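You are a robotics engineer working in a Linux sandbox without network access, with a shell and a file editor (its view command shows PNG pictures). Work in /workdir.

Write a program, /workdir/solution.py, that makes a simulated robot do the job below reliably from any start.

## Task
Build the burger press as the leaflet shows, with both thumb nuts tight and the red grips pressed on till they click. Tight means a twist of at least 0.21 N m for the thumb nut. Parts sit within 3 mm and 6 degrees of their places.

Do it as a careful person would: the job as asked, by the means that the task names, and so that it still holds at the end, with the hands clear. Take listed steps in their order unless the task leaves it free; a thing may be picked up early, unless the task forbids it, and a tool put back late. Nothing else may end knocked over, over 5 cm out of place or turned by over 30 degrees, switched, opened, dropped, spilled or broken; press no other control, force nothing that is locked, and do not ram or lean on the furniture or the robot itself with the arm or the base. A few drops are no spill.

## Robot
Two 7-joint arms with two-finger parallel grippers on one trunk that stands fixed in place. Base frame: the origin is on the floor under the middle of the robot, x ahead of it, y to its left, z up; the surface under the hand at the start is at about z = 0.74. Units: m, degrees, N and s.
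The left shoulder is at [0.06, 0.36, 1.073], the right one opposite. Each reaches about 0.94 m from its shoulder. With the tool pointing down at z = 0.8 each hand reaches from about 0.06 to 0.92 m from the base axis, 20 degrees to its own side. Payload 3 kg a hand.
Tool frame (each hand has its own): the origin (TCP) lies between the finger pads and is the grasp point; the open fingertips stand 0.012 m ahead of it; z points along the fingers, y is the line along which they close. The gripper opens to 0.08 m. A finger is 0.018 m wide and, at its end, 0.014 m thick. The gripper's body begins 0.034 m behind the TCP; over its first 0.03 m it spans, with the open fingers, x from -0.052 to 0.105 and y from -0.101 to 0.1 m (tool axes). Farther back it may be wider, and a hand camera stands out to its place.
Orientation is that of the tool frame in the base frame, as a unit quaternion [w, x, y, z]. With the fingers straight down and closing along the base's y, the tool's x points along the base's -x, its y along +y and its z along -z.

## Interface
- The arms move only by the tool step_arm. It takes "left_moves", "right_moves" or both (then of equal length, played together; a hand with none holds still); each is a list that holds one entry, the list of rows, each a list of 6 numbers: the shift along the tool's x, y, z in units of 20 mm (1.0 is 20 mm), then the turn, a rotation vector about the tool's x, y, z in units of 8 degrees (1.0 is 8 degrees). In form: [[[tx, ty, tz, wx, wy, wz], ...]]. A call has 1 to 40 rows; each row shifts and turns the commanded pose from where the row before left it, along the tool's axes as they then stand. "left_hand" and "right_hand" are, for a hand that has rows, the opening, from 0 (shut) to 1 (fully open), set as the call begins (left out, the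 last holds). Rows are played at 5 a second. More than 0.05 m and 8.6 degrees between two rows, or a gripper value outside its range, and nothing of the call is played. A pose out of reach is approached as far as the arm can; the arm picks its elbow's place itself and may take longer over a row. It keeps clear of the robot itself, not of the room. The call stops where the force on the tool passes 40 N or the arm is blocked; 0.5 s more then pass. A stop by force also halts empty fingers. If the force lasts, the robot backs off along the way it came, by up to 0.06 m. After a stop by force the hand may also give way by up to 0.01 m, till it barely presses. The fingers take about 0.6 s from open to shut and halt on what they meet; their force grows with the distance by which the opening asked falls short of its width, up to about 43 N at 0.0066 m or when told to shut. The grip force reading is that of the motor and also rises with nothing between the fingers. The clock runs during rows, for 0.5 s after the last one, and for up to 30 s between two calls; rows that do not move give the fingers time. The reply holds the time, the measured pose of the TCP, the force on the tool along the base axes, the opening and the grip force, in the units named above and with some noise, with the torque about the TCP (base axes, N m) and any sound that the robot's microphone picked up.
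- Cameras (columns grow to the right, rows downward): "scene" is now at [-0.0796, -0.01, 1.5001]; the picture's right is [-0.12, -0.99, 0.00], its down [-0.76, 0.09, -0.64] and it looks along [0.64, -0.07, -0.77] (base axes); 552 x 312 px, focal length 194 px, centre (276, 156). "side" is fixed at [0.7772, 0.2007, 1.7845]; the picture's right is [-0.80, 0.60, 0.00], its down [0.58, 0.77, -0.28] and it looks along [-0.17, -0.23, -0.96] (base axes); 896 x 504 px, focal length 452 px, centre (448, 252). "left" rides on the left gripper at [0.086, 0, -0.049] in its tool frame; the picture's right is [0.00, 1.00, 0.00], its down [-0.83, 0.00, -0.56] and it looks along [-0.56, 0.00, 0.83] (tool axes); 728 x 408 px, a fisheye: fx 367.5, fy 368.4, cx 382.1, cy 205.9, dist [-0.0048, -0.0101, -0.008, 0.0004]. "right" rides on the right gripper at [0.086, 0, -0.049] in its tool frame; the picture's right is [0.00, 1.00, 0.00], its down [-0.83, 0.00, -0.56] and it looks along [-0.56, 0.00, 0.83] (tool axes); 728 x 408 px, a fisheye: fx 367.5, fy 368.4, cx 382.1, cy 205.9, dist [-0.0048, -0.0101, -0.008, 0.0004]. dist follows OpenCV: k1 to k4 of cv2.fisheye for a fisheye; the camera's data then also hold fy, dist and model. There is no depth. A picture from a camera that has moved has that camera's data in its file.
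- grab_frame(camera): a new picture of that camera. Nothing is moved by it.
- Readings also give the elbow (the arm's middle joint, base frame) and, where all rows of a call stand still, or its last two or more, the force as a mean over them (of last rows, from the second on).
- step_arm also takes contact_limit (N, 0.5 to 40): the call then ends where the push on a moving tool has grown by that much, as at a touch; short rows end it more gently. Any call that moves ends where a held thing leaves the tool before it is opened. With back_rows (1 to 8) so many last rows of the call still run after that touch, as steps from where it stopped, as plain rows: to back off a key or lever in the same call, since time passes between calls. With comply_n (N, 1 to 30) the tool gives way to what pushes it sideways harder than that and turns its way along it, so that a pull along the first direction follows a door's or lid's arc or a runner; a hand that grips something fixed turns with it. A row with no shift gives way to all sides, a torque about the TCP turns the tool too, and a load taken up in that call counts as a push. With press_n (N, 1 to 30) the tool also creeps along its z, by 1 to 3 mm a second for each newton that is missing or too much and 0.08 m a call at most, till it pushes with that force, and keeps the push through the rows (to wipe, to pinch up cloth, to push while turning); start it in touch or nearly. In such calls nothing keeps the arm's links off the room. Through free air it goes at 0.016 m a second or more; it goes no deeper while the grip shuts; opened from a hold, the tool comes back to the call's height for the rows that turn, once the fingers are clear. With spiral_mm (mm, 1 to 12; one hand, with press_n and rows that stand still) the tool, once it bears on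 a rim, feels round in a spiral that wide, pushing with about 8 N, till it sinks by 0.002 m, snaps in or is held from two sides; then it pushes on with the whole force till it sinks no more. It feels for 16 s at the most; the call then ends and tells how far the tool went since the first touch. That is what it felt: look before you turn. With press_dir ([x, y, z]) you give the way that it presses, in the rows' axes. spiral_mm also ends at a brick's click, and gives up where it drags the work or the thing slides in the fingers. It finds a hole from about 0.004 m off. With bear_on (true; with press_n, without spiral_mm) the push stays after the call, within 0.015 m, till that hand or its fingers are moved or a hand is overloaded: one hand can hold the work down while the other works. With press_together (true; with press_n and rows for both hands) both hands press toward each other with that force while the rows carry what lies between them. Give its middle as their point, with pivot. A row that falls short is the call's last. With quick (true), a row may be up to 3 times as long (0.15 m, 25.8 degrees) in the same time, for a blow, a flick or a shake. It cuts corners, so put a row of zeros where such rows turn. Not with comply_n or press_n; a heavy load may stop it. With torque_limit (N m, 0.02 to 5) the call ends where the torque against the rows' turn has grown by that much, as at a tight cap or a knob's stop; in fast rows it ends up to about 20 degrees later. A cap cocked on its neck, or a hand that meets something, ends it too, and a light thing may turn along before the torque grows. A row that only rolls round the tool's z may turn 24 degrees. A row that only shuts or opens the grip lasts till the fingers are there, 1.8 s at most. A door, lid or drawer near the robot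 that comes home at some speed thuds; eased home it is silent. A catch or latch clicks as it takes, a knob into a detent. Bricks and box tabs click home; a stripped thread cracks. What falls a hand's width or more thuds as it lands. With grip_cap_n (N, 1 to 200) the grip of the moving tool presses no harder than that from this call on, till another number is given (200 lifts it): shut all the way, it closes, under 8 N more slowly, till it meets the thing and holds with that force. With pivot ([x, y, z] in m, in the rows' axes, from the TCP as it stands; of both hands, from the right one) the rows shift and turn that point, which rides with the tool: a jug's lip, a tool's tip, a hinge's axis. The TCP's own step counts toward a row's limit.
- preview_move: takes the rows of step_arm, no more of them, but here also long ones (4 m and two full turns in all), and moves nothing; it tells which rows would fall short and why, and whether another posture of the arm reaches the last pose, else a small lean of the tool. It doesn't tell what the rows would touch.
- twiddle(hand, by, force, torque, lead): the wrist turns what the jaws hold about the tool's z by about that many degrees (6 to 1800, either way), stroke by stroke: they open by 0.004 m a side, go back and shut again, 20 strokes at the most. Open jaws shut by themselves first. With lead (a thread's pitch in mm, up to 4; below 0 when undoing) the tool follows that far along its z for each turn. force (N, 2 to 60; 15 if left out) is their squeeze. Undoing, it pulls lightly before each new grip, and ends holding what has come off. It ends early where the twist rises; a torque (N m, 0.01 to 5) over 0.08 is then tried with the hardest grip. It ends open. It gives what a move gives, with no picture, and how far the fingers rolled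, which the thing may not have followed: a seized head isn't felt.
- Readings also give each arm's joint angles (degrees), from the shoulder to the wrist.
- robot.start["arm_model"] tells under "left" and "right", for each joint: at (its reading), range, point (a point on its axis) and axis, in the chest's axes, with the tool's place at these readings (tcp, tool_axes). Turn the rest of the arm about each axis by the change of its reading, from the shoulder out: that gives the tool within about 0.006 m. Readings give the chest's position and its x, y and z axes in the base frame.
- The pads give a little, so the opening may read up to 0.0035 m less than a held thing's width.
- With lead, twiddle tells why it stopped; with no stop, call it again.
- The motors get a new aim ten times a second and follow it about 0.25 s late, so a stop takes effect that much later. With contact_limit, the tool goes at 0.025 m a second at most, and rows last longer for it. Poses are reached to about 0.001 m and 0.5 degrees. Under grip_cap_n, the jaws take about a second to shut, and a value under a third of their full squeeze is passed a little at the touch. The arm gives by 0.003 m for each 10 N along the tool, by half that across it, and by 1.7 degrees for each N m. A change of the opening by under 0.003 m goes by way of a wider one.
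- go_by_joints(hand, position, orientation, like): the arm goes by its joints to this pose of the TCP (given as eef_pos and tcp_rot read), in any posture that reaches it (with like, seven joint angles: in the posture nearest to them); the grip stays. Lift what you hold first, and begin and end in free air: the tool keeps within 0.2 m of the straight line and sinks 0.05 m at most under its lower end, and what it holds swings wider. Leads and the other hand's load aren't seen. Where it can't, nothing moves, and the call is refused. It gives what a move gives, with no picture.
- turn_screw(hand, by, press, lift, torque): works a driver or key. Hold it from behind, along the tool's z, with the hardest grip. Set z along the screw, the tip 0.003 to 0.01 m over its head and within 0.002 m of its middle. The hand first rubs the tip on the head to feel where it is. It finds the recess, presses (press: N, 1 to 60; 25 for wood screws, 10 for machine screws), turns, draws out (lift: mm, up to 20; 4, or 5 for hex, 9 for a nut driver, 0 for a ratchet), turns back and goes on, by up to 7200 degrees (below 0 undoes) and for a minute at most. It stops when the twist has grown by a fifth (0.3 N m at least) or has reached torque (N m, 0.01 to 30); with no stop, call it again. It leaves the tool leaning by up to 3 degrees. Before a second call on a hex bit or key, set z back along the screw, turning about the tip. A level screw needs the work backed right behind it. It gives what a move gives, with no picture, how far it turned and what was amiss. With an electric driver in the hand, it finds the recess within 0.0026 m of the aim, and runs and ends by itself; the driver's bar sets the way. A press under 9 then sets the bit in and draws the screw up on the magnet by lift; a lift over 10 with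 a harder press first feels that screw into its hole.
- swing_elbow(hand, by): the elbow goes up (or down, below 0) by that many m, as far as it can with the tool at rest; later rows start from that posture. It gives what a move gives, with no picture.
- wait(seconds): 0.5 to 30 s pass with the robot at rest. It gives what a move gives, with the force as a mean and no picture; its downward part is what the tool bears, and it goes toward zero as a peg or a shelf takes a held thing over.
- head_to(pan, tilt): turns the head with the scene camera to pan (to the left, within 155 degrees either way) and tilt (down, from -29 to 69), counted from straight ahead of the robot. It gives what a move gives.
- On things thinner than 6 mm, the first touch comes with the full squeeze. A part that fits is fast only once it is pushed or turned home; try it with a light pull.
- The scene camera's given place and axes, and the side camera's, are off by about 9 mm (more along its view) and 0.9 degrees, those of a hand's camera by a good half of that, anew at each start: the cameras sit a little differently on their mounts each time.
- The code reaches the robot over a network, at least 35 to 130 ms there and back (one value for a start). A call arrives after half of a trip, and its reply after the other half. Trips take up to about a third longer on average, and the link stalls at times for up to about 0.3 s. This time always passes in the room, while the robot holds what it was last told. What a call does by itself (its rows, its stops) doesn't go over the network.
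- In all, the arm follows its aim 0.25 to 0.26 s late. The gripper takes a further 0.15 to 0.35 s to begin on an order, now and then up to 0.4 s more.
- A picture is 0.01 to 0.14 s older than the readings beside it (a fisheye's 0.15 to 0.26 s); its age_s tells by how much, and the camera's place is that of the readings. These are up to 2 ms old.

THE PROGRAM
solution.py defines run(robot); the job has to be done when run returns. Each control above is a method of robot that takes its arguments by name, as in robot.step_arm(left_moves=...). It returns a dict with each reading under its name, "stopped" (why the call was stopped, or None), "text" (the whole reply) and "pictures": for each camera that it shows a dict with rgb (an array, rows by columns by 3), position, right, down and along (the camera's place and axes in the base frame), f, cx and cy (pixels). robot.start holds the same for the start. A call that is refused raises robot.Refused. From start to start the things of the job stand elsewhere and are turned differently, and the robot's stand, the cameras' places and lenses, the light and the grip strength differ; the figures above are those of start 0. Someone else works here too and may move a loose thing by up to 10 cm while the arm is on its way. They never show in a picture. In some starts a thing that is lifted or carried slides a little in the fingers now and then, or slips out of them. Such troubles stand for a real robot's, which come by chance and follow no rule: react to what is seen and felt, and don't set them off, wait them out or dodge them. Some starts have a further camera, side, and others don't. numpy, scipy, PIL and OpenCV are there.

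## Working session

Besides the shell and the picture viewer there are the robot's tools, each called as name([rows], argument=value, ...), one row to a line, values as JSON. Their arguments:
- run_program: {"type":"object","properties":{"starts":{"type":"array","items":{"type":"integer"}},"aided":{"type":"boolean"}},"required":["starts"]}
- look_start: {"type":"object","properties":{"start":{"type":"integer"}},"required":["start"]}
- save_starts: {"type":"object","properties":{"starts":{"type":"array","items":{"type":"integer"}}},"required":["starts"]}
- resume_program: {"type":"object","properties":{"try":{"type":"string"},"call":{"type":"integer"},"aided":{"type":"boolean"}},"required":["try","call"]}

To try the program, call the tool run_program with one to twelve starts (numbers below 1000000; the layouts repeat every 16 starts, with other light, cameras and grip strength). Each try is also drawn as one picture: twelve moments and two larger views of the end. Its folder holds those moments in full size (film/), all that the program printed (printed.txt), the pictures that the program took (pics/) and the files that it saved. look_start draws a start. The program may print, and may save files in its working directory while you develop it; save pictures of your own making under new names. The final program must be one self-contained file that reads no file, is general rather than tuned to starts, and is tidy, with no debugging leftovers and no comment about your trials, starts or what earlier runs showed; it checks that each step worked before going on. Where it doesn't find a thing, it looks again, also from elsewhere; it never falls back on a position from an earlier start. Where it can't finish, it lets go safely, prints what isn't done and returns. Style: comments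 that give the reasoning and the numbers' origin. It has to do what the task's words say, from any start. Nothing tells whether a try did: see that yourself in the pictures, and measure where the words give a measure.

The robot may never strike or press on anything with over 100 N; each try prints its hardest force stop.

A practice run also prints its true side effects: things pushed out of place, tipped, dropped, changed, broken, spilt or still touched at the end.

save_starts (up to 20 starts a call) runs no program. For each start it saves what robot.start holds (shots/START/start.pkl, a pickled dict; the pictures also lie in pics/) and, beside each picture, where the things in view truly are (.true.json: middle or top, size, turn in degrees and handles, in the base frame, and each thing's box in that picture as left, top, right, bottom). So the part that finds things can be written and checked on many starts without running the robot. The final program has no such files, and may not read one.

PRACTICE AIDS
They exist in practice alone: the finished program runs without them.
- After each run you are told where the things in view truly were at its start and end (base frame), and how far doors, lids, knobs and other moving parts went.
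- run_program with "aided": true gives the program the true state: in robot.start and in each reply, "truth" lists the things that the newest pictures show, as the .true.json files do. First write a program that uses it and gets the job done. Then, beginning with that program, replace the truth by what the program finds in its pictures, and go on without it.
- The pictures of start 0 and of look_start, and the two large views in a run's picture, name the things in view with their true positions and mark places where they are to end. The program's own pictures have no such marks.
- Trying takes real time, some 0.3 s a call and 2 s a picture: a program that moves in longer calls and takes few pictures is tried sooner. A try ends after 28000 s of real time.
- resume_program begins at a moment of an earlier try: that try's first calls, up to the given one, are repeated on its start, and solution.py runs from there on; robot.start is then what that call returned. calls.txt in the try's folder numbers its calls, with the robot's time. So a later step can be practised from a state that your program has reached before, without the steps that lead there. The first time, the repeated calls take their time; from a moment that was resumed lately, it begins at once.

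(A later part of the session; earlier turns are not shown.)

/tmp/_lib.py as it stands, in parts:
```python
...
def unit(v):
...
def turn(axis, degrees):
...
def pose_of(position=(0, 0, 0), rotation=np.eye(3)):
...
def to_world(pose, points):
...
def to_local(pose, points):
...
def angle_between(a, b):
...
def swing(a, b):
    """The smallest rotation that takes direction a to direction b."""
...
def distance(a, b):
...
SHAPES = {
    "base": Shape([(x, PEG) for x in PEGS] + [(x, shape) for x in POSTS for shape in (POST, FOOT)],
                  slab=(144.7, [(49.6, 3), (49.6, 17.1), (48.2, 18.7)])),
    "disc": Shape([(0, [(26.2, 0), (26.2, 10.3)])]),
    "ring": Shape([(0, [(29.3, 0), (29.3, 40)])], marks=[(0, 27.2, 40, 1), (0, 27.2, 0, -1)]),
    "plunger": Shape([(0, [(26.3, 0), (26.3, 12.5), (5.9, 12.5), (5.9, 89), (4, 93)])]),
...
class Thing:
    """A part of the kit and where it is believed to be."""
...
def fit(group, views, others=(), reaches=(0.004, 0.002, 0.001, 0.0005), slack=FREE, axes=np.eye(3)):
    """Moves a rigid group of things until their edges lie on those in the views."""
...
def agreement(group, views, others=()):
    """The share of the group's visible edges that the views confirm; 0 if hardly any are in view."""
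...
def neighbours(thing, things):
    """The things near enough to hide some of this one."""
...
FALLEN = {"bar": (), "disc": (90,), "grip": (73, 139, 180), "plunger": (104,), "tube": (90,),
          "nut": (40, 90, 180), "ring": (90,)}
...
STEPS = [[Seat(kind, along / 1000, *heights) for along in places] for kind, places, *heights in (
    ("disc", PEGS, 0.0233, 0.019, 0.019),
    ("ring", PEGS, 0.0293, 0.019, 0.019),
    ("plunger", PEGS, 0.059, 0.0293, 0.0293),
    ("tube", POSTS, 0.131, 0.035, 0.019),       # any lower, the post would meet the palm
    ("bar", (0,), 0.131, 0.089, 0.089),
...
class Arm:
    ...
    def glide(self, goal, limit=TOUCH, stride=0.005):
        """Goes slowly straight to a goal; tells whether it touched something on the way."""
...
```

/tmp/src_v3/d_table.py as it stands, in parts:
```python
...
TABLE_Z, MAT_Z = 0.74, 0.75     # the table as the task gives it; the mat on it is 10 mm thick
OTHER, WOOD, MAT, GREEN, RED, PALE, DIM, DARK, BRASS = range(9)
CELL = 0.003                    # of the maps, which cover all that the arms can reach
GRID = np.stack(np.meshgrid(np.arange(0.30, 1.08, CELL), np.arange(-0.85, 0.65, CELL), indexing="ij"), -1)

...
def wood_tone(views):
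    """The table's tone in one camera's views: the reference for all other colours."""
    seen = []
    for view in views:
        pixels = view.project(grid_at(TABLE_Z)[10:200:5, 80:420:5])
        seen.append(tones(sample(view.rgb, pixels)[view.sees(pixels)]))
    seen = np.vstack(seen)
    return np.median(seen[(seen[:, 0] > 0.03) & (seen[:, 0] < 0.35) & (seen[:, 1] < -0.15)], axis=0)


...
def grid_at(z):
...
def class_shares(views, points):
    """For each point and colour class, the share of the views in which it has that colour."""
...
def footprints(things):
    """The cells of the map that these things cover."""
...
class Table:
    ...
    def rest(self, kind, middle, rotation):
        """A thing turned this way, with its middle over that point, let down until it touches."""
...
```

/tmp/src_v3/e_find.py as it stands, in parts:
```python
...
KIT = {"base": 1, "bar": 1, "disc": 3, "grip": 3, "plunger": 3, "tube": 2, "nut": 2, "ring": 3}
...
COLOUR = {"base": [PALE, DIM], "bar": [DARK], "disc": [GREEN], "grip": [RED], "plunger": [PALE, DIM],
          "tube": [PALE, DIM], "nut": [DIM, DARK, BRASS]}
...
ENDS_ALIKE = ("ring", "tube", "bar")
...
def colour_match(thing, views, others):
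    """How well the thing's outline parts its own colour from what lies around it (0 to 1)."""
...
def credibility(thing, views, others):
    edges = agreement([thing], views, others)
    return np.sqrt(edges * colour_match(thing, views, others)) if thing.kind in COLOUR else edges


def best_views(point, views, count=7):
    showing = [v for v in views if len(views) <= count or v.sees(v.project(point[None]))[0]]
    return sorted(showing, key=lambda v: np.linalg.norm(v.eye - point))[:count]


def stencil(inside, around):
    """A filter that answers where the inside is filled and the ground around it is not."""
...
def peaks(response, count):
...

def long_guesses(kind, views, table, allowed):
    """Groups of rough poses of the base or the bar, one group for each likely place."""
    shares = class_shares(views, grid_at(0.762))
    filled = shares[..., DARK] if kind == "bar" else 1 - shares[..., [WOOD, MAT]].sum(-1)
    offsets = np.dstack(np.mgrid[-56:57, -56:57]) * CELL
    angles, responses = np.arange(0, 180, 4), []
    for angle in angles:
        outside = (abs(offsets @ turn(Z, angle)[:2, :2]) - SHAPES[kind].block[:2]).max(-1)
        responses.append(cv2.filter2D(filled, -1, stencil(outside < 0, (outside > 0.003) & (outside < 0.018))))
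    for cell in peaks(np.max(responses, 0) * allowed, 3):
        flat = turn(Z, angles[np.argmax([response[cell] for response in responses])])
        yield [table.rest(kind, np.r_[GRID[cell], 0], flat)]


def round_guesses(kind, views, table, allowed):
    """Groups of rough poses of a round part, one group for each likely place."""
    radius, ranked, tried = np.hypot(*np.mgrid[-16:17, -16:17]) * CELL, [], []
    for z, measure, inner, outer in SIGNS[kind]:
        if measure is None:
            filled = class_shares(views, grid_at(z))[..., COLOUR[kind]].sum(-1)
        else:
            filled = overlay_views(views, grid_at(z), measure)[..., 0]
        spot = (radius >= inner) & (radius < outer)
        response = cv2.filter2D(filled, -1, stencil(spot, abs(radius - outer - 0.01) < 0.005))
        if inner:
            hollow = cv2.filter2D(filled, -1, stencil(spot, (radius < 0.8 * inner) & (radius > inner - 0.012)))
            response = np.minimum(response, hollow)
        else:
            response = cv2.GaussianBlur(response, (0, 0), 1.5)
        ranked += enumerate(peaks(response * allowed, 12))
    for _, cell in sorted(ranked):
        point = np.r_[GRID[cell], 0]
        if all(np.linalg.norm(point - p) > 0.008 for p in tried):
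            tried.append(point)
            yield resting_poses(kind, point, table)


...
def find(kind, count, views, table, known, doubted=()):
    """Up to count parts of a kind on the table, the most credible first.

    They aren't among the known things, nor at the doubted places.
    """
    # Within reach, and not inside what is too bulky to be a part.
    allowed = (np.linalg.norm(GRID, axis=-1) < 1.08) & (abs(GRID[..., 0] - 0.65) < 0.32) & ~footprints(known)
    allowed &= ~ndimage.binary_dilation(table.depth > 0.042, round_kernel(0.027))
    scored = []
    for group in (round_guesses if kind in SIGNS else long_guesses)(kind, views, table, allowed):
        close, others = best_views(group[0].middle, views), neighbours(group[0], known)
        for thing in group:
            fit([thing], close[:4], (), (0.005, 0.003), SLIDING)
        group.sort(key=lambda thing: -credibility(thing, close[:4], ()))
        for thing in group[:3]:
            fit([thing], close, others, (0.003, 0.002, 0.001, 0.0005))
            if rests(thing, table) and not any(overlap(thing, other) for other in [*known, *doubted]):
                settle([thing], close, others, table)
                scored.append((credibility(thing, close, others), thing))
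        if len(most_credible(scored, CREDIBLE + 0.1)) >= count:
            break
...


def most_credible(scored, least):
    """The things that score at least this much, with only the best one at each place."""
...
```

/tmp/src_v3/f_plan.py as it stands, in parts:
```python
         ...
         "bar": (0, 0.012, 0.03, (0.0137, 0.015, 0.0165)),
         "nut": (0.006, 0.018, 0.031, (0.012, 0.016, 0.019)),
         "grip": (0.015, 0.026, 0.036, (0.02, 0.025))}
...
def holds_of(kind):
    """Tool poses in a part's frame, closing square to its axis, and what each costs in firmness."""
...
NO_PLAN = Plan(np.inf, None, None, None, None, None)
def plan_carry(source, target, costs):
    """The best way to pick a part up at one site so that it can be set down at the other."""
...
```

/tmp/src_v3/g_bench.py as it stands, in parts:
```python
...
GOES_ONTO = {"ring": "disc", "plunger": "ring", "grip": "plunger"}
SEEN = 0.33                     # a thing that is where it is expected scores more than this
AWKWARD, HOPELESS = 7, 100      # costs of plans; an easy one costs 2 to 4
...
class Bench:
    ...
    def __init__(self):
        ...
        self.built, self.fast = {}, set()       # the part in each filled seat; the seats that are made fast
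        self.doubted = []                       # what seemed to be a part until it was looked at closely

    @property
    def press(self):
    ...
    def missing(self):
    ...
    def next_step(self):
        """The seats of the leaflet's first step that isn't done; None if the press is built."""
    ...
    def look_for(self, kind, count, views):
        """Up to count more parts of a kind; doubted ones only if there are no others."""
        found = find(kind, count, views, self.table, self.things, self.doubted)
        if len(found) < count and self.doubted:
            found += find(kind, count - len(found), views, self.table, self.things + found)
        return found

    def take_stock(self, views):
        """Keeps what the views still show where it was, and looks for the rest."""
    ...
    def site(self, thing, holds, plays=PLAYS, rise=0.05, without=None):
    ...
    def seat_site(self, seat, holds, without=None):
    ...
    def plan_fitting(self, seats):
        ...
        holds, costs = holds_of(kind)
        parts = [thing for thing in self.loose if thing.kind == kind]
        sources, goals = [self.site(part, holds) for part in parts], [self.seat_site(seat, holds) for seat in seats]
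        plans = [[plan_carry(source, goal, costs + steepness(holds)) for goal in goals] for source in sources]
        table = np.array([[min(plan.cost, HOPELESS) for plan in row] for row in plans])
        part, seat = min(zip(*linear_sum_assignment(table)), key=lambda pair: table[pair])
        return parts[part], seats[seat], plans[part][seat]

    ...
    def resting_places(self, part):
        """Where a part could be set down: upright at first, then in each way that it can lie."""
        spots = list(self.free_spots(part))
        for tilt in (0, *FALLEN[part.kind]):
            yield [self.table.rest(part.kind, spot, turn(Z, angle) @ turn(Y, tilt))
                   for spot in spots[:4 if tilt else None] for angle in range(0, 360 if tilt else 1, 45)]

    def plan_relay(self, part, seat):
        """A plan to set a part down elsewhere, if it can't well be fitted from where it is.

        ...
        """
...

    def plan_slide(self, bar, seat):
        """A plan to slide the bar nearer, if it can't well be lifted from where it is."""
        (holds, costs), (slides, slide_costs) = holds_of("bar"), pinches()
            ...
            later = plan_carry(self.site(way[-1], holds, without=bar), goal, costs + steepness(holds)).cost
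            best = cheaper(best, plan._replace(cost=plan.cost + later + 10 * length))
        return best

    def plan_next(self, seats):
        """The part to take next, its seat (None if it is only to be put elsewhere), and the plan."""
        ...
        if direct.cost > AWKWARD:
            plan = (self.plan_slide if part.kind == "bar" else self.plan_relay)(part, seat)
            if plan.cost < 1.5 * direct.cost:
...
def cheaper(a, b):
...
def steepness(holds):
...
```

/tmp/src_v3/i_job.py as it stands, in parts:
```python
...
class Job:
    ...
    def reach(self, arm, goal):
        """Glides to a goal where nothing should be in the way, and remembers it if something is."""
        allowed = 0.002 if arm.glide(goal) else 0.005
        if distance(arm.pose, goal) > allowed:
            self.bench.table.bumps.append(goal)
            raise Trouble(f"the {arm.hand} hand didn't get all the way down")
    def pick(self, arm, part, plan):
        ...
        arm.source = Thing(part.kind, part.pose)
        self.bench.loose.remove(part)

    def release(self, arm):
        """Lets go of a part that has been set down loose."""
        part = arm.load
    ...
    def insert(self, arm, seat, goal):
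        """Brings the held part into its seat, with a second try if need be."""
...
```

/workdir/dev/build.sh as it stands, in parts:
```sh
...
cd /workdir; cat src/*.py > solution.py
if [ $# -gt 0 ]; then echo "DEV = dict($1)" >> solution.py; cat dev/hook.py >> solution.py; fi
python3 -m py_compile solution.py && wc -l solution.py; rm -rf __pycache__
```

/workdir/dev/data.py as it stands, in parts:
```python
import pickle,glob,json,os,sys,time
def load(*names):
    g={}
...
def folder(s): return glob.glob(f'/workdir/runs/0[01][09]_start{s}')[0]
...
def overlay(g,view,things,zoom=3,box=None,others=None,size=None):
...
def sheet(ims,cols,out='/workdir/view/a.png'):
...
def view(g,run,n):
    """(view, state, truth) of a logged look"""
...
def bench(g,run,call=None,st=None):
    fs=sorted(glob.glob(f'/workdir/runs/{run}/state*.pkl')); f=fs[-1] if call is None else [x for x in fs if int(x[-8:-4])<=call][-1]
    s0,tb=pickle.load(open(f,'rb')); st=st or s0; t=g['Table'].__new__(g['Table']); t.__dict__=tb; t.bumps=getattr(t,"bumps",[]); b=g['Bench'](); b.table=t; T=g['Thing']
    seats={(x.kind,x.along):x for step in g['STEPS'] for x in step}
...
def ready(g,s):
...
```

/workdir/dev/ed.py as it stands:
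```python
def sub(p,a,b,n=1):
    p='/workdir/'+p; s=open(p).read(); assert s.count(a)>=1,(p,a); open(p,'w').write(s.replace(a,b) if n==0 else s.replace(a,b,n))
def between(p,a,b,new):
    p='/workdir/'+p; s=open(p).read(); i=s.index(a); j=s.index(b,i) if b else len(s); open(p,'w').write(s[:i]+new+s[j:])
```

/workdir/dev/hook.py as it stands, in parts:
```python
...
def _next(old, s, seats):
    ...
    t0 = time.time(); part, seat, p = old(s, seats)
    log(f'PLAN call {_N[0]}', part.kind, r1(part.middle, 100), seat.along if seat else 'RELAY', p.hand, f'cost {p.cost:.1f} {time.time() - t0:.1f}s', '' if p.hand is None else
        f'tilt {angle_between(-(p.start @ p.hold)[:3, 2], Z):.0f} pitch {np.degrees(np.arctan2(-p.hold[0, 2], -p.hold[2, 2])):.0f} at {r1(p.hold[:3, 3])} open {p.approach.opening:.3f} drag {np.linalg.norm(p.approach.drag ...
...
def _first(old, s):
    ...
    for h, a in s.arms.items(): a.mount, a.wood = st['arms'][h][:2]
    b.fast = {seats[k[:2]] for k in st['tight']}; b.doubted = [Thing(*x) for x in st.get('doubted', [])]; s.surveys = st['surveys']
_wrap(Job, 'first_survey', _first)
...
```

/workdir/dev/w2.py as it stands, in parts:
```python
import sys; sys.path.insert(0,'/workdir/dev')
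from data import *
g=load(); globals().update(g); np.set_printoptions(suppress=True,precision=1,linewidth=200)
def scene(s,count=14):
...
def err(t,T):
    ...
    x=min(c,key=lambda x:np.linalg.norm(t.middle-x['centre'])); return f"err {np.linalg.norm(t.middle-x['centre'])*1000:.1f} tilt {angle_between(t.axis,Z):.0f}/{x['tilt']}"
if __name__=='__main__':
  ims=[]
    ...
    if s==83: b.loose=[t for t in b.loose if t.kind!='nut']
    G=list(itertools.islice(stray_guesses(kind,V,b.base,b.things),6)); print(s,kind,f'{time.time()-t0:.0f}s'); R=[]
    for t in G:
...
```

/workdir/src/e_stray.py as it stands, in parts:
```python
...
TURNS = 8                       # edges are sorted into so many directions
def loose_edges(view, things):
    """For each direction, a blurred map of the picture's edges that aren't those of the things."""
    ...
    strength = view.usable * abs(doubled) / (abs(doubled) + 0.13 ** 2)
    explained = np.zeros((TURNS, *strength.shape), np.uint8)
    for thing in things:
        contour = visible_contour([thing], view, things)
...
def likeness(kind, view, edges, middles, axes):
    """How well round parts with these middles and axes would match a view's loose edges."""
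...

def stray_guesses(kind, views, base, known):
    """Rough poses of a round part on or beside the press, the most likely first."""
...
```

View /workdir/view/a.png

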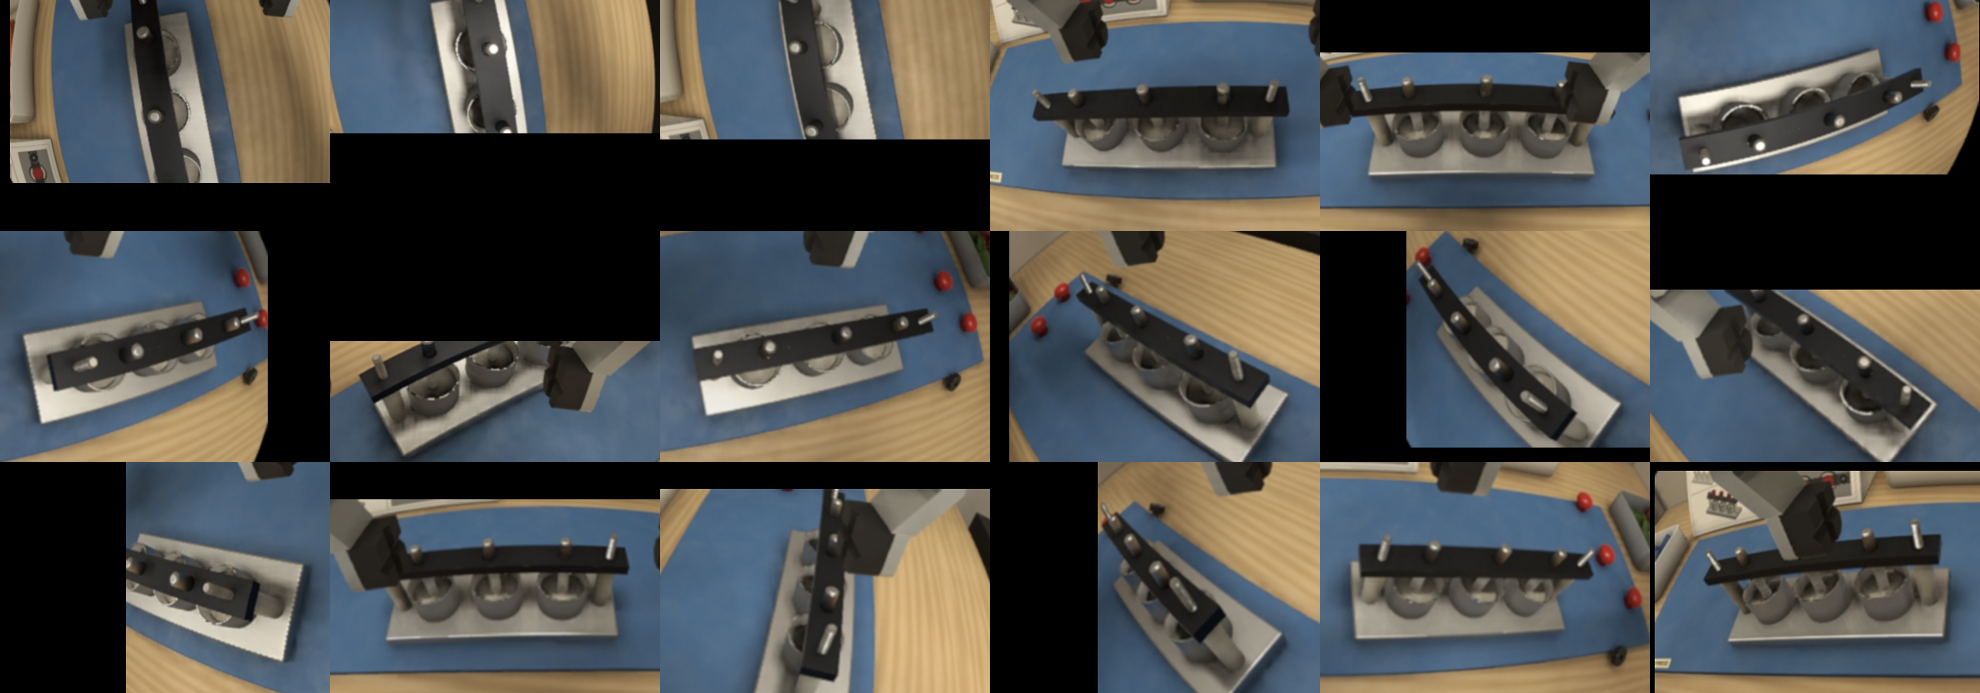

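```bash
cd /workdir; python3 - <<'E'
import sys; sys.path.insert(0,'/workdir/dev')
from ed import *
f='src/e_stray.py'
sub(f,"""    explained = np.zeros((TURNS, *strength.shape), np.uint8)
""","""    wood, mat = (cv2.dilate((view.classes == ground).astype(np.uint8), np.ones((7, 7))) for ground in (WOOD, MAT))
    explained = np.array([wood & mat] * TURNS)
""")
between(f,"def stray_guesses",None,'''def round_strays(kind, views, base, known):
    """Rough poses of a round part on or beside the press, the most likely first."""
    views = [(view, loose_edges(view, known)) for view in best_views(base.middle, views, 8)]
    random, half = np.random.default_rng(len(known)), SHAPES[kind].height / 2
    # A million poses lie about 4 mm and 12 degrees apart, which the blur of the edges bridges.
    middles = to_world(base.pose, random.uniform((-0.2, -0.11, -0.005), (0.2, 0.11, 0.125), (10 ** 6, 3)))
    axes = unit(random.normal(size=middles.shape))
    # The best are kept, and tried again with ever smaller changes.
    for keep, spread in ((6000, 0.003), (3000, 0.002), (2000, 0.001), (2000, 0)):
        above = middles[:, 2] - half * abs(axes[:, 2]) > TABLE_Z - 0.003
        middles, axes = middles[above], axes[above]
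        scores = np.concatenate([sum(likeness(kind, *view, middles[k:k + 2000], axes[k:k + 2000]) for view in views)
                                 for k in range(0, len(middles), 2000)])
        best = np.argsort(-scores)[:keep]
        middles, axes = (np.repeat(values[best], 12 if spread else 1, 0) for values in (middles, axes))
        middles, axes = random.normal(middles, spread), unit(random.normal(axes, 40 * spread))
    if kind in (*ENDS_ALIKE, "disc"):
        axes *= np.sign(axes[:, 2:])
    while len(middles):
        yield Thing(kind, pose_of(middles[0] - half * axes[0], swing(Z, axes[0])))
        other = np.linalg.norm(middles - middles[0], axis=1) + 0.02 * np.linalg.norm(axes - axes[0], axis=1) > 0.012
        middles, axes = middles[other], axes[other]


def bar_strays(views):
    """Rough poses of a bar that leans on the press or hangs on its posts."""
    for z in np.arange(0.78, 0.9, 0.02):
        middle, flat = next(long_places("bar", views, z, GRID[..., 0] < 0.9))
        for pitch in (0, -15, 15):
            bar = Thing("bar", pose_of(middle - 0.006 * Z, flat @ turn(Y, pitch)))
            fit([bar], best_views(middle, views), (), (0.01, 0.007, 0.005))
            yield bar


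def find_stray(kind, views, base, known):
    """A part of this kind that has come to rest on or against the press, in a list; or an empty list."""
    scored = []
    for thing in bar_strays(views) if kind == "bar" else itertools.islice(round_strays(kind, views, base, known), 10):
        close, others = best_views(thing.middle, views), neighbours(thing, known)
        fit([thing], close, others, (0.003, 0.002, 0.001, 0.0005))
        corners = to_world(thing.pose, thing.shape.corners)
        sunk = (abs(to_local(base.pose, corners)) < base.shape.block - 0.004).all(1) | (corners[:, 2] < TABLE_Z - 0.004)
        if not sunk.any() and all(np.linalg.norm(other.middle - thing.middle) > 0.005 for other in others if other.kind == kind):
            scored.append((agreement([thing], close, others), thing))
    return most_credible(scored, 0.44)[:1]      # partly hidden, a true fit scores 0.53 or more; a false one 0.35


''')
f='src/e_find.py'
between(f,"def long_guesses","def round_guesses",'''def long_places(kind, views, z, allowed):
    """The likely places of the base or the bar at a height, each with the turn that it has there."""
    shares = class_shares(views, grid_at(z))
    filled = shares[..., DARK] if kind == "bar" else 1 - shares[..., [WOOD, MAT]].sum(-1)
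    offsets = np.dstack(np.mgrid[-56:57, -56:57]) * CELL
    angles, responses = np.arange(0, 180, 4), []
    for angle in angles:
        outside = (abs(offsets @ turn(Z, angle)[:2, :2]) - SHAPES[kind].block[:2]).max(-1)
        responses.append(cv2.filter2D(filled, -1, stencil(outside < 0, (outside > 0.003) & (outside < 0.018))))
    return [(np.r_[GRID[cell], z], turn(Z, angles[np.argmax([response[cell] for response in responses])]))
            for cell in peaks(np.max(responses, 0) * allowed, 3)]


def long_guesses(kind, views, table, allowed):
    """Groups of rough poses of the base or the bar, one group for each likely place."""
    return [[table.rest(kind, *place)] for place in long_places(kind, views, 0.762, allowed)]


''')
sub('src/e_stray.py','''    for z in np.arange(0.78, 0.9, 0.02):
        middle, flat = next(long_places("bar", views, z, GRID[..., 0] < 0.9))
        for pitch in (0, -15, 15):
''','''    for z in np.arange(0.78, 0.9, 0.02):
        for (middle, flat), pitch in itertools.product(long_places("bar", views, z, near)[:1], (0, -15, 15)):
''')
sub('src/e_stray.py','''def bar_strays(views):
    """Rough poses of a bar that leans on the press or hangs on its posts."""
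''','''def bar_strays(views, base):
    """Rough poses of a bar that leans on the press or hangs on its posts."""
    near = np.linalg.norm(GRID - base.middle[:2], axis=-1) < 0.2
''')
sub('src/e_stray.py','bar_strays(views) if','bar_strays(views, base) if')
# credibility on the press
sub(f,'''    edges = agreement([thing], views, others)
    return np.sqrt(edges * colour_match(thing, views, others)) if thing.kind in COLOUR else edges
''','''    edges = agreement([thing], views, others)
    if thing.kind not in COLOUR or any(other.kind == "base" and over(other, thing.middle) for other in others):
        return edges        # against the press, its colour wouldn't stand out
    return np.sqrt(edges * colour_match(thing, views, others))


def over(base, points):
    """Whether points lie over the base's plate."""
    return (abs(to_local(base.pose, points)[..., :2]) < base.shape.block[:2]).all(-1)
''')
sub(f,"allowed = (np.linalg.norm(GRID, axis=-1) < 1.08) & (abs(GRID[..., 0] - 0.65) < 0.32) & ~footprints(known)","allowed = (np.linalg.norm(GRID, axis=-1) < 1.08) & (abs(GRID[..., 0] - 0.62) < 0.35) & ~footprints(known)")
sub('src/d_table.py',"np.arange(0.30, 1.08, CELL)","np.arange(0.24, 1.08, CELL)")
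sub('src/d_table.py',"[10:200:5, 80:420:5]","[30:220:5, 80:420:5]")
f='src/g_bench.py'
sub(f,'''        """Up to count more parts of a kind; doubted ones only if there are no others."""
        found = find(kind, count, views, self.table, self.things, self.doubted)
''','''        """Up to count more parts of a kind; doubted ones only if there are no others."""
        found = find(kind, count, views, self.table, self.things, self.doubted)
        if len(found) < count and kind in self.handled:
            found += find_stray(kind, views, self.base, self.things + found)
''')
sub(f,'''        self.doubted = []                       # what seemed to be a part until it was looked at closely
''','''        self.doubted = []                       # what seemed to be a part until it was looked at closely
        self.handled = set()                    # the kinds of part that have been picked up, and so may have fallen
''')
sub(f,'''        parts = [thing for thing in self.loose if thing.kind == kind]
        sources, goals = [self.site(part, holds) for part in parts], [self.seat_site(seat, holds) for seat in seats]
''','''        parts = [thing for thing in self.loose if thing.kind == kind]
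        # One that has fallen on the press would be in the way of the others.
        stray = next((part for part in parts if over(self.base, to_world(part.pose, part.shape.corners)).any()), None)
        sources = [self.site(part, holds) for part in ([stray] if stray else parts)]
        goals = [self.seat_site(seat, holds, stray) for seat in seats]
''')
sub(f,"return parts[part], seats[seat], plans[part][seat]","return stray or parts[part], seats[seat], plans[part][seat]")
sub('src/i_job.py','''        self.bench.loose.remove(part)

    def release''','''        self.bench.loose.remove(part)
        self.bench.handled.add(part.kind)

    def release''')
sub('dev/data.py',"t.bumps=getattr(t,\"bumps\",[]);","t.bumps=getattr(t,\"bumps\",[]); t.depth=t.depth if len(t.depth)==len(g['GRID']) else np.pad(t.depth,((len(g['GRID'])-len(t.depth),0),(0,0)),'edge');")
sub('dev/data.py',"import pickle,glob,json,os,sys,time","import pickle,glob,json,os,sys,time\nimport numpy as np")
sub('dev/hook.py',"b.fast = {seats[k[:2]] for k in st['tight']};","b.handled = set(KIT); t.depth = np.pad(t.depth, ((len(GRID) - len(t.depth), 0), (0, 0)), 'edge'); b.fast = {seats[k[:2]] for k in st['tight']};")
E
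cat > dev/w5.py <<'E'
import sys; sys.path.insert(0,'/workdir/dev')
from w2 import *
def show(part,seat,p):
    print('    PLAN',part.kind,part.middle*100,f'tilt {angle_between(part.axis,Z):.0f}',seat.along if seat else 'RELAY',p.hand,f'cost {p.cost:.1f}','' if p.hand is None else f'tooltilt {angle_between(-(p.start @ p.hold)[:3, 2], Z):.0f} pitch {np.degrees(np.arctan2(-p.hold[0, 2], -p.hold[2, 2])):.0f} at {p.hold[:3,3]*1000} goal {p.goal[:3,3]*100} tilt {angle_between(p.goal[:3,2],Z):.0f}')
if __name__=='__main__':
  for s in map(int,sys.argv[1:]):
    b,V,T=scene(s); b.handled=set(KIT); t0=time.time(); old=list(b.loose); b.take_stock(V)
    print(s,'missing',b.missing(),f'{time.time()-t0:.0f}s',[(t.kind,err(t,T)) for t in b.loose if t not in old])
    seats=[x for x in b.next_step() if x not in b.built]; t0=time.time()
    try: show(*b.plan_next(seats)); print(f'    {time.time()-t0:.0f}s')
    except Exception as e: print('   ',repr(e))
    pickle.dump((b.base.pose,[(t.kind,t.pose) for t in b.loose]),open(f'/tmp/stock{s}.pkl','wb'))
E
export OMP_NUM_THREADS=1 OPENBLAS_NUM_THREADS=1; (python3 dev/w5.py 72 73 74 75 76 77 > /tmp/o1 2>&1 & python3 dev/w5.py 78 79 80 81 82 83 > /tmp/o2 2>&1; wait); cat /tmp/o1 /tmp/o2 | cut -c1-190 | head -60
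```

```text
72 missing {} 21s [('disc', 'err 0.7 tilt 6/6')]
    PLAN disc [ 60.8 -21.   77.6] tilt 6 0.0 right cost 3.6 tooltilt 6 pitch -0 at [ 0.   0.  16.5] goal [ 58.8 -27.   76.9] tilt 0
    9s
73 missing {} 22s [('plunger', 'err 1.1 tilt 41/41')]
    PLAN plunger [60.6 -6.7 83.2] tilt 41 -0.078 right cost 3.2 tooltilt 28 pitch -16 at [ 0.  0. 83.] goal [58.8 -4.8 77.9] tilt 0
    6s
74 missing {} 23s [('plunger', 'err 0.4 tilt 0/0')]
    PLAN plunger [63.5 -5.5 85.5] tilt 0 -0.078 right cost 2.0 tooltilt 0 pitch -0 at [ 0.  0. 70.] goal [ 63.8 -14.8  77.9] tilt 0
    3s
75 missing {} 20s [('nut', '')]
    PLAN nut [ 44.4 -24.1  76.9] tilt 2 -0.125 right cost 5.6 tooltilt 22 pitch -24 at [-2.   0.  23.6] goal [ 41.9 -20.   85. ] tilt 3
    15s
76 missing {} 20s [('disc', 'err 1.2 tilt 8/8')]
    PLAN disc [ 67.2 -14.2  77.7] tilt 8 -0.078 right cost 4.8 tooltilt 12 pitch 8 at [ 0.   0.  16.5] goal [ 68.8 -14.7  76.9] tilt 0
    8s
77 missing {} 25s [('ring', 'err 0.7 tilt 13/13')]
    PLAN ring [ 55.8 -14.6  79.5] tilt 13 0.0 right cost 2.0 tooltilt 5 pitch 8 at [ 0.  0. 38.] goal [ 58.6 -12.   76.9] tilt 0
    5s
78 missing {'plunger': 1} 23s []
    PLAN plunger [ 56.3 -37.4  79.6] tilt 0 0.078 right cost 1.8 tooltilt 0 pitch -0 at [ 0.  0. 70.] goal [ 49.7 -10.9  77.9] tilt 0
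    4s
79 missing {'nut': 1} 24s []
    PLAN nut [ 49.3 -24.   75.3] tilt 43 0.125 left cost 3.3 tooltilt 19 pitch -24 at [ 0.  0. 19.] goal [58.8 15.5 85.9] tilt 0
    1s
80 missing {} 23s [('disc', 'err 1.3 tilt 2/1')]
    PLAN disc [54.1  2.7 77.2] tilt 2 0.0 right cost 3.8 tooltilt 2 pitch -0 at [ 0.   0.  16.5] goal [50.7 -1.8 76.6] tilt 1
    11s
81 missing {} 24s [('ring', 'err 0.2 tilt 13/13')]
    PLAN ring [ 55.8 -19.   79.5] tilt 13 0.0 right cost 2.0 tooltilt 5 pitch 8 at [ 0.  0. 38.] goal [ 58.8 -17.   76.9] tilt 0
    5s
82 missing {} 22s [('plunger', 'err 3.6 tilt 16/16')]
    PLAN plunger [ 64.4 -27.9  82.9] tilt 16 -0.078 right cost 2.2 tooltilt 10 pitch 8 at [ 0.  0. 70.] goal [ 63.7 -34.9  77.9] tilt 0
    4s
83 missing {} 3s [('nut', '')]
    PLAN nut [ 59.4 -36.2  75.8] tilt 178 -0.125 None cost inf 
    22s
```

```bash
cd /workdir; cat > dev/w6.py <<'E'
import sys; sys.path.insert(0,'/workdir/dev')
from w5 import *
# chains of relays for fallen parts in free space
b,V,T=scene(75); built=dict(b.built); keep=[t for t in b.loose if t.kind!='nut']
for kind,tilt in [(a.split(':')[0],float(a.split(':')[1])) for a in sys.argv[1:]]:
    step=[st for st in STEPS if st[0].kind==kind][0]
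    b.built={s:t for s,t in built.items() if [x[0].kind for x in STEPS].index(s.kind)<STEPS.index(step)}
    b.loose=[t for t in keep if t.kind!=kind]+[b.table.rest(kind,np.array([.62,.12,0]),turn(Z,50)@turn(Y,tilt))]
    print(kind,tilt)
    for k in range(4):
        t0=time.time(); part,seat,p=b.plan_next(step[:1]); show(part,seat,p); print(f'       {time.time()-t0:.0f}s')
        if seat or p.hand is None: break
        part.pose=p.goal
E
export OMP_NUM_THREADS=1 OPENBLAS_NUM_THREADS=1; (python3 dev/w6.py nut:180 nut:90 disc:90 ring:90 > /tmp/o1 2>&1 & python3 dev/w6.py grip:180 grip:139 plunger:104 tube:90 > /tmp/o2 2>&1; wait); cat /tmp/o1 /tmp/o2 | cut -c1-170 | head -60
```

```text
nut 180.0
    PLAN nut [62.  12.  75.9] tilt 180 RELAY left cost 162.2 tooltilt 4 pitch -176 at [-0.6  0.   3. ] goal [45.6  7.4 75.8] tilt 180
       21s
    PLAN nut [45.6  7.4 74.9] tilt 180 RELAY left cost 162.1 tooltilt 4 pitch -176 at [-0.6  0.   3. ] goal [45.6  7.4 75.8] tilt 180
       21s
    PLAN nut [45.6  7.4 74.9] tilt 180 RELAY left cost 162.1 tooltilt 4 pitch -176 at [-0.6  0.   3. ] goal [45.6  7.4 75.8] tilt 180
       22s
    PLAN nut [45.6  7.4 74.9] tilt 180 RELAY left cost 162.1 tooltilt 4 pitch -176 at [-0.6  0.   3. ] goal [45.6  7.4 75.8] tilt 180
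       24s
nut 90.0
    PLAN nut [62.  12.  76.6] tilt 90 -0.125 left cost 7.8 tooltilt 42 pitch -48 at [-3.7  0.  15.3] goal [ 41.9 -20.   85. ] tilt 3
       3s
disc 90.0
    PLAN disc [62.  12.  77.6] tilt 90 RELAY left cost 12.9 tooltilt 2 pitch 88 at [5.  0.  5.2] goal [45.2  7.  76.6] tilt 90
       6s
    PLAN disc [45.6  7.4 76.6] tilt 90 RELAY right cost 12.8 tooltilt 2 pitch -88 at [-5.   0.   5.2] goal [45.2  7.  76.6] tilt 90
       6s
    PLAN disc [45.6  7.4 76.6] tilt 90 RELAY right cost 12.8 tooltilt 2 pitch -88 at [-5.   0.   5.2] goal [45.2  7.  76.6] tilt 90
       6s
    PLAN disc [45.6  7.4 76.6] tilt 90 RELAY right cost 12.8 tooltilt 2 pitch -88 at [-5.   0.   5.2] goal [45.2  7.  76.6] tilt 90
       6s
ring 90.0
    PLAN ring [62.  12.  77.9] tilt 90 RELAY left cost 9.6 tooltilt 58 pitch -32 at [ 0.  0. 38.] goal [45.6 -0.7 74. ] tilt 0
       9s
    PLAN ring [45.6 -0.7 76. ] tilt 0 -0.078 right cost 1.9 tooltilt 8 pitch 8 at [ 0.  0. 38.] goal [ 45.8 -16.8  76.2] tilt 3
       2s
grip 180.0
    PLAN grip [62.  12.  76.6] tilt 180 RELAY left cost 142.6 tooltilt 20 pitch 160 at [ 1.7  0.  15.3] goal [44.9  6.7 77.2] tilt 139
       18s
    PLAN grip [45.6  7.4 75.9] tilt 139 RELAY left cost 10.1 tooltilt 43 pitch -96 at [-5.   0.  19.5] goal [59.7 16.1 76.2] tilt 73
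       8s
    PLAN grip [59.7 14.6 76.7] tilt 73 -0.078 left cost 5.4 tooltilt 33 pitch -40 at [ 0.  0. 25.] goal [ 45.4 -16.9  85.4] tilt 3
       0s
grip 139.0
    PLAN grip [62.  12.  76.9] tilt 139 RELAY left cost 10.3 tooltilt 43 pitch -96 at [-5.   0.  19.5] goal [59.7 16.1 76.2] tilt 73
       8s
    PLAN grip [59.7 14.6 76.7] tilt 73 -0.078 left cost 5.4 tooltilt 33 pitch -40 at [ 0.  0. 25.] goal [ 45.4 -16.9  85.4] tilt 3
       1s
plunger 104.0
    PLAN plunger [62.  12.  76.7] tilt 104 RELAY left cost 12.4 tooltilt 24 pitch 80 at [ 8.9  0.  71.6] goal [48.  15.2 74. ] tilt 0
       8s
    PLAN plunger [48.  15.2 78.6] tilt 0 -0.078 right cost 1.9 tooltilt 0 pitch -0 at [ 0.  0. 83.] goal [ 45.8 -16.8  77.2] tilt 3
       2s
tube 90.0
    PLAN tube [62. 12. 76.] tilt 90 RELAY left cost 10.7 tooltilt 42 pitch -48 at [-6.7  0.  67. ] goal [45.6 -0.7 74. ] tilt 0
       11s
    PLAN tube [45.6 -0.7 77.5] tilt 0 -0.125 right cost 2.3 tooltilt 0 pitch -0 at [ 0.  0. 68.] goal [ 42.2 -20.   77.6] tilt 3
       2s
```

```bash
cd /workdir; python3 - <<'E'
import sys; sys.path.insert(0,'/workdir/dev')
from ed import *
sub('src/f_plan.py','"nut": (0.006, 0.018, 0.031, (0.012, 0.016, 0.019)),','"nut": (0.006, 0.018, 0.031, (0.005, 0.008, 0.012, 0.016, 0.019)),')
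f='src/g_bench.py'
between(f,'    def plan_relay','    def plan_slide','''    def plan_relay(self, part, seat, worth):
        """A plan to set a part down where fitting it costs less than worth; that cost is included.

        If no place allows the fitting yet, a step toward it will do.
        """
        holds, costs = holds_of(part.kind)
        source, goal = self.site(part, holds), self.seat_site(seat, holds, part)
        best = NO_PLAN
        for rank, places in enumerate(self.resting_places(part)):
            for place in places:
                between = self.site(place, holds, without=part)
                plan = plan_carry(source, between, costs)
                if plan.cost < best.cost:
                    later = min(plan_carry(between, goal, costs + steepness(holds)).cost, HOPELESS + 20 * rank)
                    if later < worth:
                        best = cheaper(best, plan._replace(cost=plan.cost + later))
            if best.cost < HOPELESS:
                break
        return best

''')
sub(f,'''    def plan_slide(self, bar, seat):
        """A plan to slide the bar nearer, if it can't well be lifted from where it is."""''','''    def plan_slide(self, bar, seat, worth):
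        """A plan to slide the bar to where fitting it costs less than worth; that cost is included."""''')
sub(f,'''            best = cheaper(best, plan._replace(cost=plan.cost + later + 10 * length))
''','''            if later < worth:
                best = cheaper(best, plan._replace(cost=plan.cost + later + 10 * length))
''')
sub(f,'''self.plan_relay)(part, seat)''','''self.plan_relay)(part, seat, direct.cost - 2)''')
sub('src/i_job.py','''        allowed = 0.002 if arm.glide(goal) else 0.005
        if distance(arm.pose, goal) > allowed:
''','''        touched = arm.glide(goal)
        if not touched and distance(arm.pose, goal) > 0.004:        # after a long way, the arm is up to 6 mm off
            touched = arm.glide(goal)
        if distance(arm.pose, goal) > (0.002 if touched else 0.005):
''')
E
export OMP_NUM_THREADS=1 OPENBLAS_NUM_THREADS=1; (python3 dev/w6.py nut:180 nut:40 disc:90  > /tmp/o1 2>&1 & python3 dev/w5.py 83 75 > /tmp/o2 2>&1; wait); cat /tmp/o1 /tmp/o2 | cut -c1-170 | head -60
```

```text
nut 180.0
    PLAN nut [62.  12.  75.9] tilt 180 RELAY left cost 162.0 tooltilt 4 pitch -176 at [-0.3  0.   3. ] goal [45.6  7.4 75.8] tilt 180
       33s
    PLAN nut [45.6  7.4 74.9] tilt 180 RELAY left cost 161.9 tooltilt 4 pitch -176 at [-0.3  0.   3. ] goal [45.6  7.4 75.8] tilt 180
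       32s
    PLAN nut [45.6  7.4 74.9] tilt 180 RELAY left cost 161.9 tooltilt 4 pitch -176 at [-0.3  0.   3. ] goal [45.6  7.4 75.8] tilt 180
       35s
    PLAN nut [45.6  7.4 74.9] tilt 180 RELAY left cost 161.9 tooltilt 4 pitch -176 at [-0.3  0.   3. ] goal [45.6  7.4 75.8] tilt 180
       37s
nut 40.0
    PLAN nut [62.  12.  76.3] tilt 40 -0.125 left cost 3.3 tooltilt 17 pitch -24 at [ 0.  0. 19.] goal [ 41.9 -20.   85. ] tilt 3
       2s
disc 90.0
    PLAN disc [62.  12.  77.6] tilt 90 -0.078 left cost 11.1 tooltilt 58 pitch -32 at [ 0.   0.  16.5] goal [ 45.8 -16.8  76.2] tilt 3
       6s
83 missing {} 2s [('nut', '')]
    PLAN nut [ 59.4 -36.2  75.8] tilt 178 -0.125 None cost inf 
    30s
75 missing {} 16s [('nut', '')]
    PLAN nut [ 44.4 -24.1  76.9] tilt 2 -0.125 right cost 5.6 tooltilt 22 pitch -24 at [-2.   0.  23.6] goal [ 41.9 -20.   85. ] tilt 3
    20s
```

```bash
cd /workdir; cat > dev/w7.py <<'E'
import sys; sys.path.insert(0,'/workdir/dev')
from w5 import *
b,V,T=scene(75); b.loose=[t for t in b.loose if t.kind!='nut']
holds,costs=holds_of('nut'); pitch=np.degrees(np.arctan2(-holds[:,0,2],-holds[:,2,2])).round()
for tilt in (180,90,40):
    best={}
    for ang in range(0,360,45):
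        t=b.table.rest('nut',np.array([.62,.12,0]),turn(Z,ang)@turn(Y,tilt)); s=b.site(t,holds)
        for i in range(len(holds)):
            c=s.bounds['left'][i].min()
            if np.isfinite(c) and abs(pitch[i])>90: best.setdefault(int(pitch[i]),{}).setdefault(tuple((holds[i,[0,2],3]*1000).round().astype(int).tolist()),[]).append(c+costs[i])
        if tilt==180: break
    print(tilt)
    for p in sorted(best):
        if p<0: print('  ',p,{k:round(float(min(v)),1) for k,v in best[p].items()})
E
python3 dev/w7.py | cut -c1-200
```

```text
180
   -176 {(0, 0): 1.9, (0, 3): 1.4, (-1, 3): 1.6}
   -168 {(-1, 0): 2.0, (-1, 3): 1.5, (-2, 3): 1.7}
   -160 {(-2, 0): 2.2}
   -152 {(-2, 1): 2.6}
   -144 {(-3, 1): 3.1, (-5, 1): 3.7}
   -136 {(-3, 1): 4.0, (-6, 2): 4.7}
   -128 {(-4, 2): 8.2, (-7, 2): 8.8}
90
   -120 {(-4, 3): 4.7, (-4, 6): 4.2, (-8, 4): 4.0, (-4, 10): 3.9, (-8, 8): 3.4, (-4, 14): 4.8, (-8, 12): 3.7, (-4, 16): 5.2, (-8, 14): 4.2}
   -112 {(0, 5): 2.5, (-5, 3): 2.4, (-8, 2): 2.6, (0, 8): 2.0, (-5, 6): 2.0, (-8, 5): 2.1, (0, 12): 1.6, (-5, 10): 1.5, (-8, 9): 1.7, (0, 16): 2.0, (-5, 14): 2.0, (-8, 13): 2.1, (0, 19): 2.5, (-5, 17)
   -104 {(0, 5): 1.7, (-5, 4): 2.0, (-9, 3): 2.3, (0, 8): 1.2, (-5, 7): 1.5, (-9, 6): 1.8, (0, 12): 0.8, (-5, 11): 1.1, (-9, 10): 1.3, (0, 16): 1.2, (-5, 15): 1.5, (-9, 14): 1.8, (0, 19): 1.7, (-5, 18
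   -96 {(0, 5): 1.6, (-5, 4): 1.9, (-9, 4): 2.1, (0, 8): 1.1, (-5, 7): 1.4, (-9, 7): 1.6, (0, 12): 0.6, (-5, 11): 0.9, (-9, 11): 1.1, (0, 16): 1.1, (-5, 15): 1.4, (-9, 15): 1.6, (0, 19): 1.6, (-5, 18)
40
```

```bash
cd /workdir; python3 - <<'E'
import sys; sys.path.insert(0,'/workdir/dev')
from ed import *
f='src/g_bench.py'
sub(f,'''        for tilt in (0, *FALLEN[part.kind]):
''','''        for tilt in sorted((0, *FALLEN[part.kind], *TOPPLES.get(part.kind, ()))):
''')
sub(f,'''SEEN = 0.33 ''','''# The hand can't quite turn an upside-down nut onto its rim; let go at this tilt, it topples there.
TOPPLES = {"nut": (104,)}
SEEN = 0.33 ''')
E
export OMP_NUM_THREADS=1 OPENBLAS_NUM_THREADS=1; (python3 dev/w6.py nut:180 > /tmp/o1 2>&1 & python3 dev/w5.py 82 > /tmp/o2 2>&1; wait); cat /tmp/o1 /tmp/o2 | cut -c1-170 | head -60; cat dev/all.sh; cat dev/t11.py | head -30
```

```text
nut 180.0
    PLAN nut [62.  12.  75.9] tilt 180 RELAY left cost 19.8 tooltilt 28 pitch 152 at [2.3 0.  0.6] goal [60.6 14.6 77. ] tilt 104
       26s
    PLAN nut [59.7 14.6 76.7] tilt 104 RELAY right cost 7.8 tooltilt 40 pitch -64 at [-8.1  0.  15.9] goal [ 67.2 -22.6  75.6] tilt 40
       38s
    PLAN nut [ 67.2 -22.   76.3] tilt 40 -0.125 right cost 2.9 tooltilt 16 pitch -24 at [ 0.  0. 19.] goal [ 41.9 -20.   85. ] tilt 3
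       1s
82 missing {} 15s [('plunger', 'err 3.6 tilt 16/16')]
    PLAN plunger [ 64.4 -27.9  82.9] tilt 16 -0.078 right cost 2.2 tooltilt 10 pitch 8 at [ 0.  0. 70.] goal [ 63.7 -34.9  77.9] tilt 0
    3s
cd /workdir/dev; export OMP_NUM_THREADS=1 OPENBLAS_NUM_THREADS=1; (python3 $1 16 17 18 19 20 21 22 23 > /tmp/o1 2>&1 & sleep 1; python3 $1 24 25 26 27 28 29 30 31 >/tmp/o2 2>&1; wait; cat /tmp/o1 /tmp/o2)
from data import *
g=load(); globals().update(g); np.set_printoptions(suppress=True,linewidth=200)
for s in map(int,sys.argv[1:]):
    V,T,tb,m=ready(g,s); t0=time.time(); b=Bench(); b.table=tb; b.take_stock(V); refine_mounts(b.things,V,m); b.take_stock(V); o=''
    for t in b.things:
        k=t.kind; tr=[x for x in T if KIND[x['name']]==k]; e=min(tr,key=lambda x:np.linalg.norm(t.middle-x['centre'])) if tr else None
        tl=angle_between(t.axis,Z); bad=e and (np.linalg.norm(t.middle-e['centre'])>.002 or min(abs(tl-e['tilt']),abs(180-tl-e['tilt']) if k in ENDS_ALIKE else 99)>2)
        c=credibility(t,best_views(t.middle,V),neighbours(t,b.things))
        if bad or c<.57 or (tl>20): o+=(f' {k} {c:.2f}'+(f'/{tl:.0f}' if tl>.1 else '')+(f"!{np.round((t.middle-e['centre'])*1e3)}t{e['tilt']}" if bad else '')).replace('0.','.')
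    g['CREDIBLE']=.3; fl=[(k,round(credibility(t,best_views(t.middle,V),neighbours(t,b.things)),2),t.middle[:2].round(2).tolist()) for k in ('nut','ring','tube') for t in find(k,1,V,tb,b.things)] if os.environ.get('F') else ''; g['CREDIBLE']=.49
    print(s,f'{time.time()-t0:.0f}s',b.missing() or '',o,[x for x in fl if x[1]>.42],flush=True)
    pickle.dump((tb.__dict__,[(t.kind,t.pose) for t in b.things]),open(folder(s)+'/bench.pkl','wb'))
```

```bash
cd /workdir; bash dev/all.sh t11.py | cut -c1-200; bash dev/all.sh t16.py | cut -c1-220
```

```text
16 21s   nut .65/92 []
17 16s   grip .60/72 []
18 20s   tube .61/90 []
19 16s   grip .57/71 []
20 21s   base .53/2 tube .62/89 []
21 17s   []
22 22s   ring .56/11 []
23 18s   tube .55/90![-238.  485.  -25.]t0 []
24 20s   grip .67/139 []
25 21s   ring .55 []
26 15s   disc .80/22 []
27 28s   base .55/2 ring .57 ring .56 []
28 16s   base .57 []
29 17s   base .56 []
30 16s   base .57 []
31 21s   base .56 nut .66/43 nut .63/45 ring .53 []
Still running in the background as job /tmp/bash_jobs.1000/e5834418f251 (pid 5590).
```

```bash
cd /workdir; cat /tmp/bash_jobs.1000/e5834418f251/rc 2>/dev/null; tail -17 /tmp/bash_jobs.1000/e5834418f251/stdout | cut -c1-220; cat > dev/w8.py <<'E'
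import sys; sys.path.insert(0,'/workdir/dev')
from data import *
g=load(); globals().update(g); np.set_printoptions(suppress=True,linewidth=200,precision=3)
V,T,tb,m=ready(g,23); d,th=pickle.load(open(folder(23)+'/bench.pkl','rb')); th=[Thing(*x) for x in th]
print([x['centre'] for x in T if 'tube' in x['name']]); ims=[]
for t in th:
    if t.kind=='tube': print(t.middle,t.axis); ims+=[overlay(g,v,[t],size=250) for v in best_views(t.middle,V)[:4]]
sheet(ims,8)
E
python3 dev/w8.py
```

```text
0
31 21s   base .56 nut .66/43 nut .63/45 ring .53 []
L0 DI RI PL TU BA r9.8d21[@0.74,-0.06,0] NU l9.5/t45p48n GR 70s
L1 DI RI PL TU BA r5.2d21 NU GR r5.1/t40p32 47s
L2 DI r5.1 RI PL TU l10.2/t42p48[@0.63,0.08,0] BA r5.4d21 NU r9.4n[@0.49,-0.04,0] GR 69s
L3 DI RI PL TU r4.3/t24p24 BA NU GR r5.9/t23p48 57s
L4 DI l5.8 RI PL TU l12.2/t35p124[@0.60,0.15,0] BA r6.9d16 NU GR 56s
L5 DI RI PL TU BA r5.9d21 NU GR 66s
L6 DI RI PL r3.0/t4p24 TU BA r6.7d21 NU GR 64s
L7 DI RI PL r4.0/t15p32 TU l10.2/t42p132[@0.46,-0.22,0] BA r6.1d16 NU GR 61s
L8 DI RI PL TU BA r6.5d21 NU GR r147.5/t21p160[@0.42,-0.09,139] r10.3/t43p96[@0.42,-0.09,73] r5.6/t41p32 87s
L9 DI RI PL TU BA r15.0n[@0.74,0.09,0] NU GR 62s
L10 DI r4.3/t22p0 RI PL TU BA r12.6n[@0.80,-0.09,0] NU GR 57s
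L11 DI RI PL TU BA r6.1d16 NU GR 50s
L12 DI RI PL TU BA r21.2n[@0.83,-0.11,0] r9.5[@0.83,-0.21,0] NU GR 53s
L13 DI RI PL TU BA r4.2d16 NU GR 72s
L14 DI RI l4.7/t24p24 PL TU BA r6.4d21 NU GR 72s
L15 DI RI PL TU BA l6.7d21 NU l3.2/t19p24 l3.5/t29p16 GR 61s
[[0.867, -0.25, 0.775], [0.517, -0.196, 0.775]]
[ 0.867 -0.25   0.775] [-0.  0.  1.]
[0.279 0.289 0.75 ] [0.007 1.    0.006]
```

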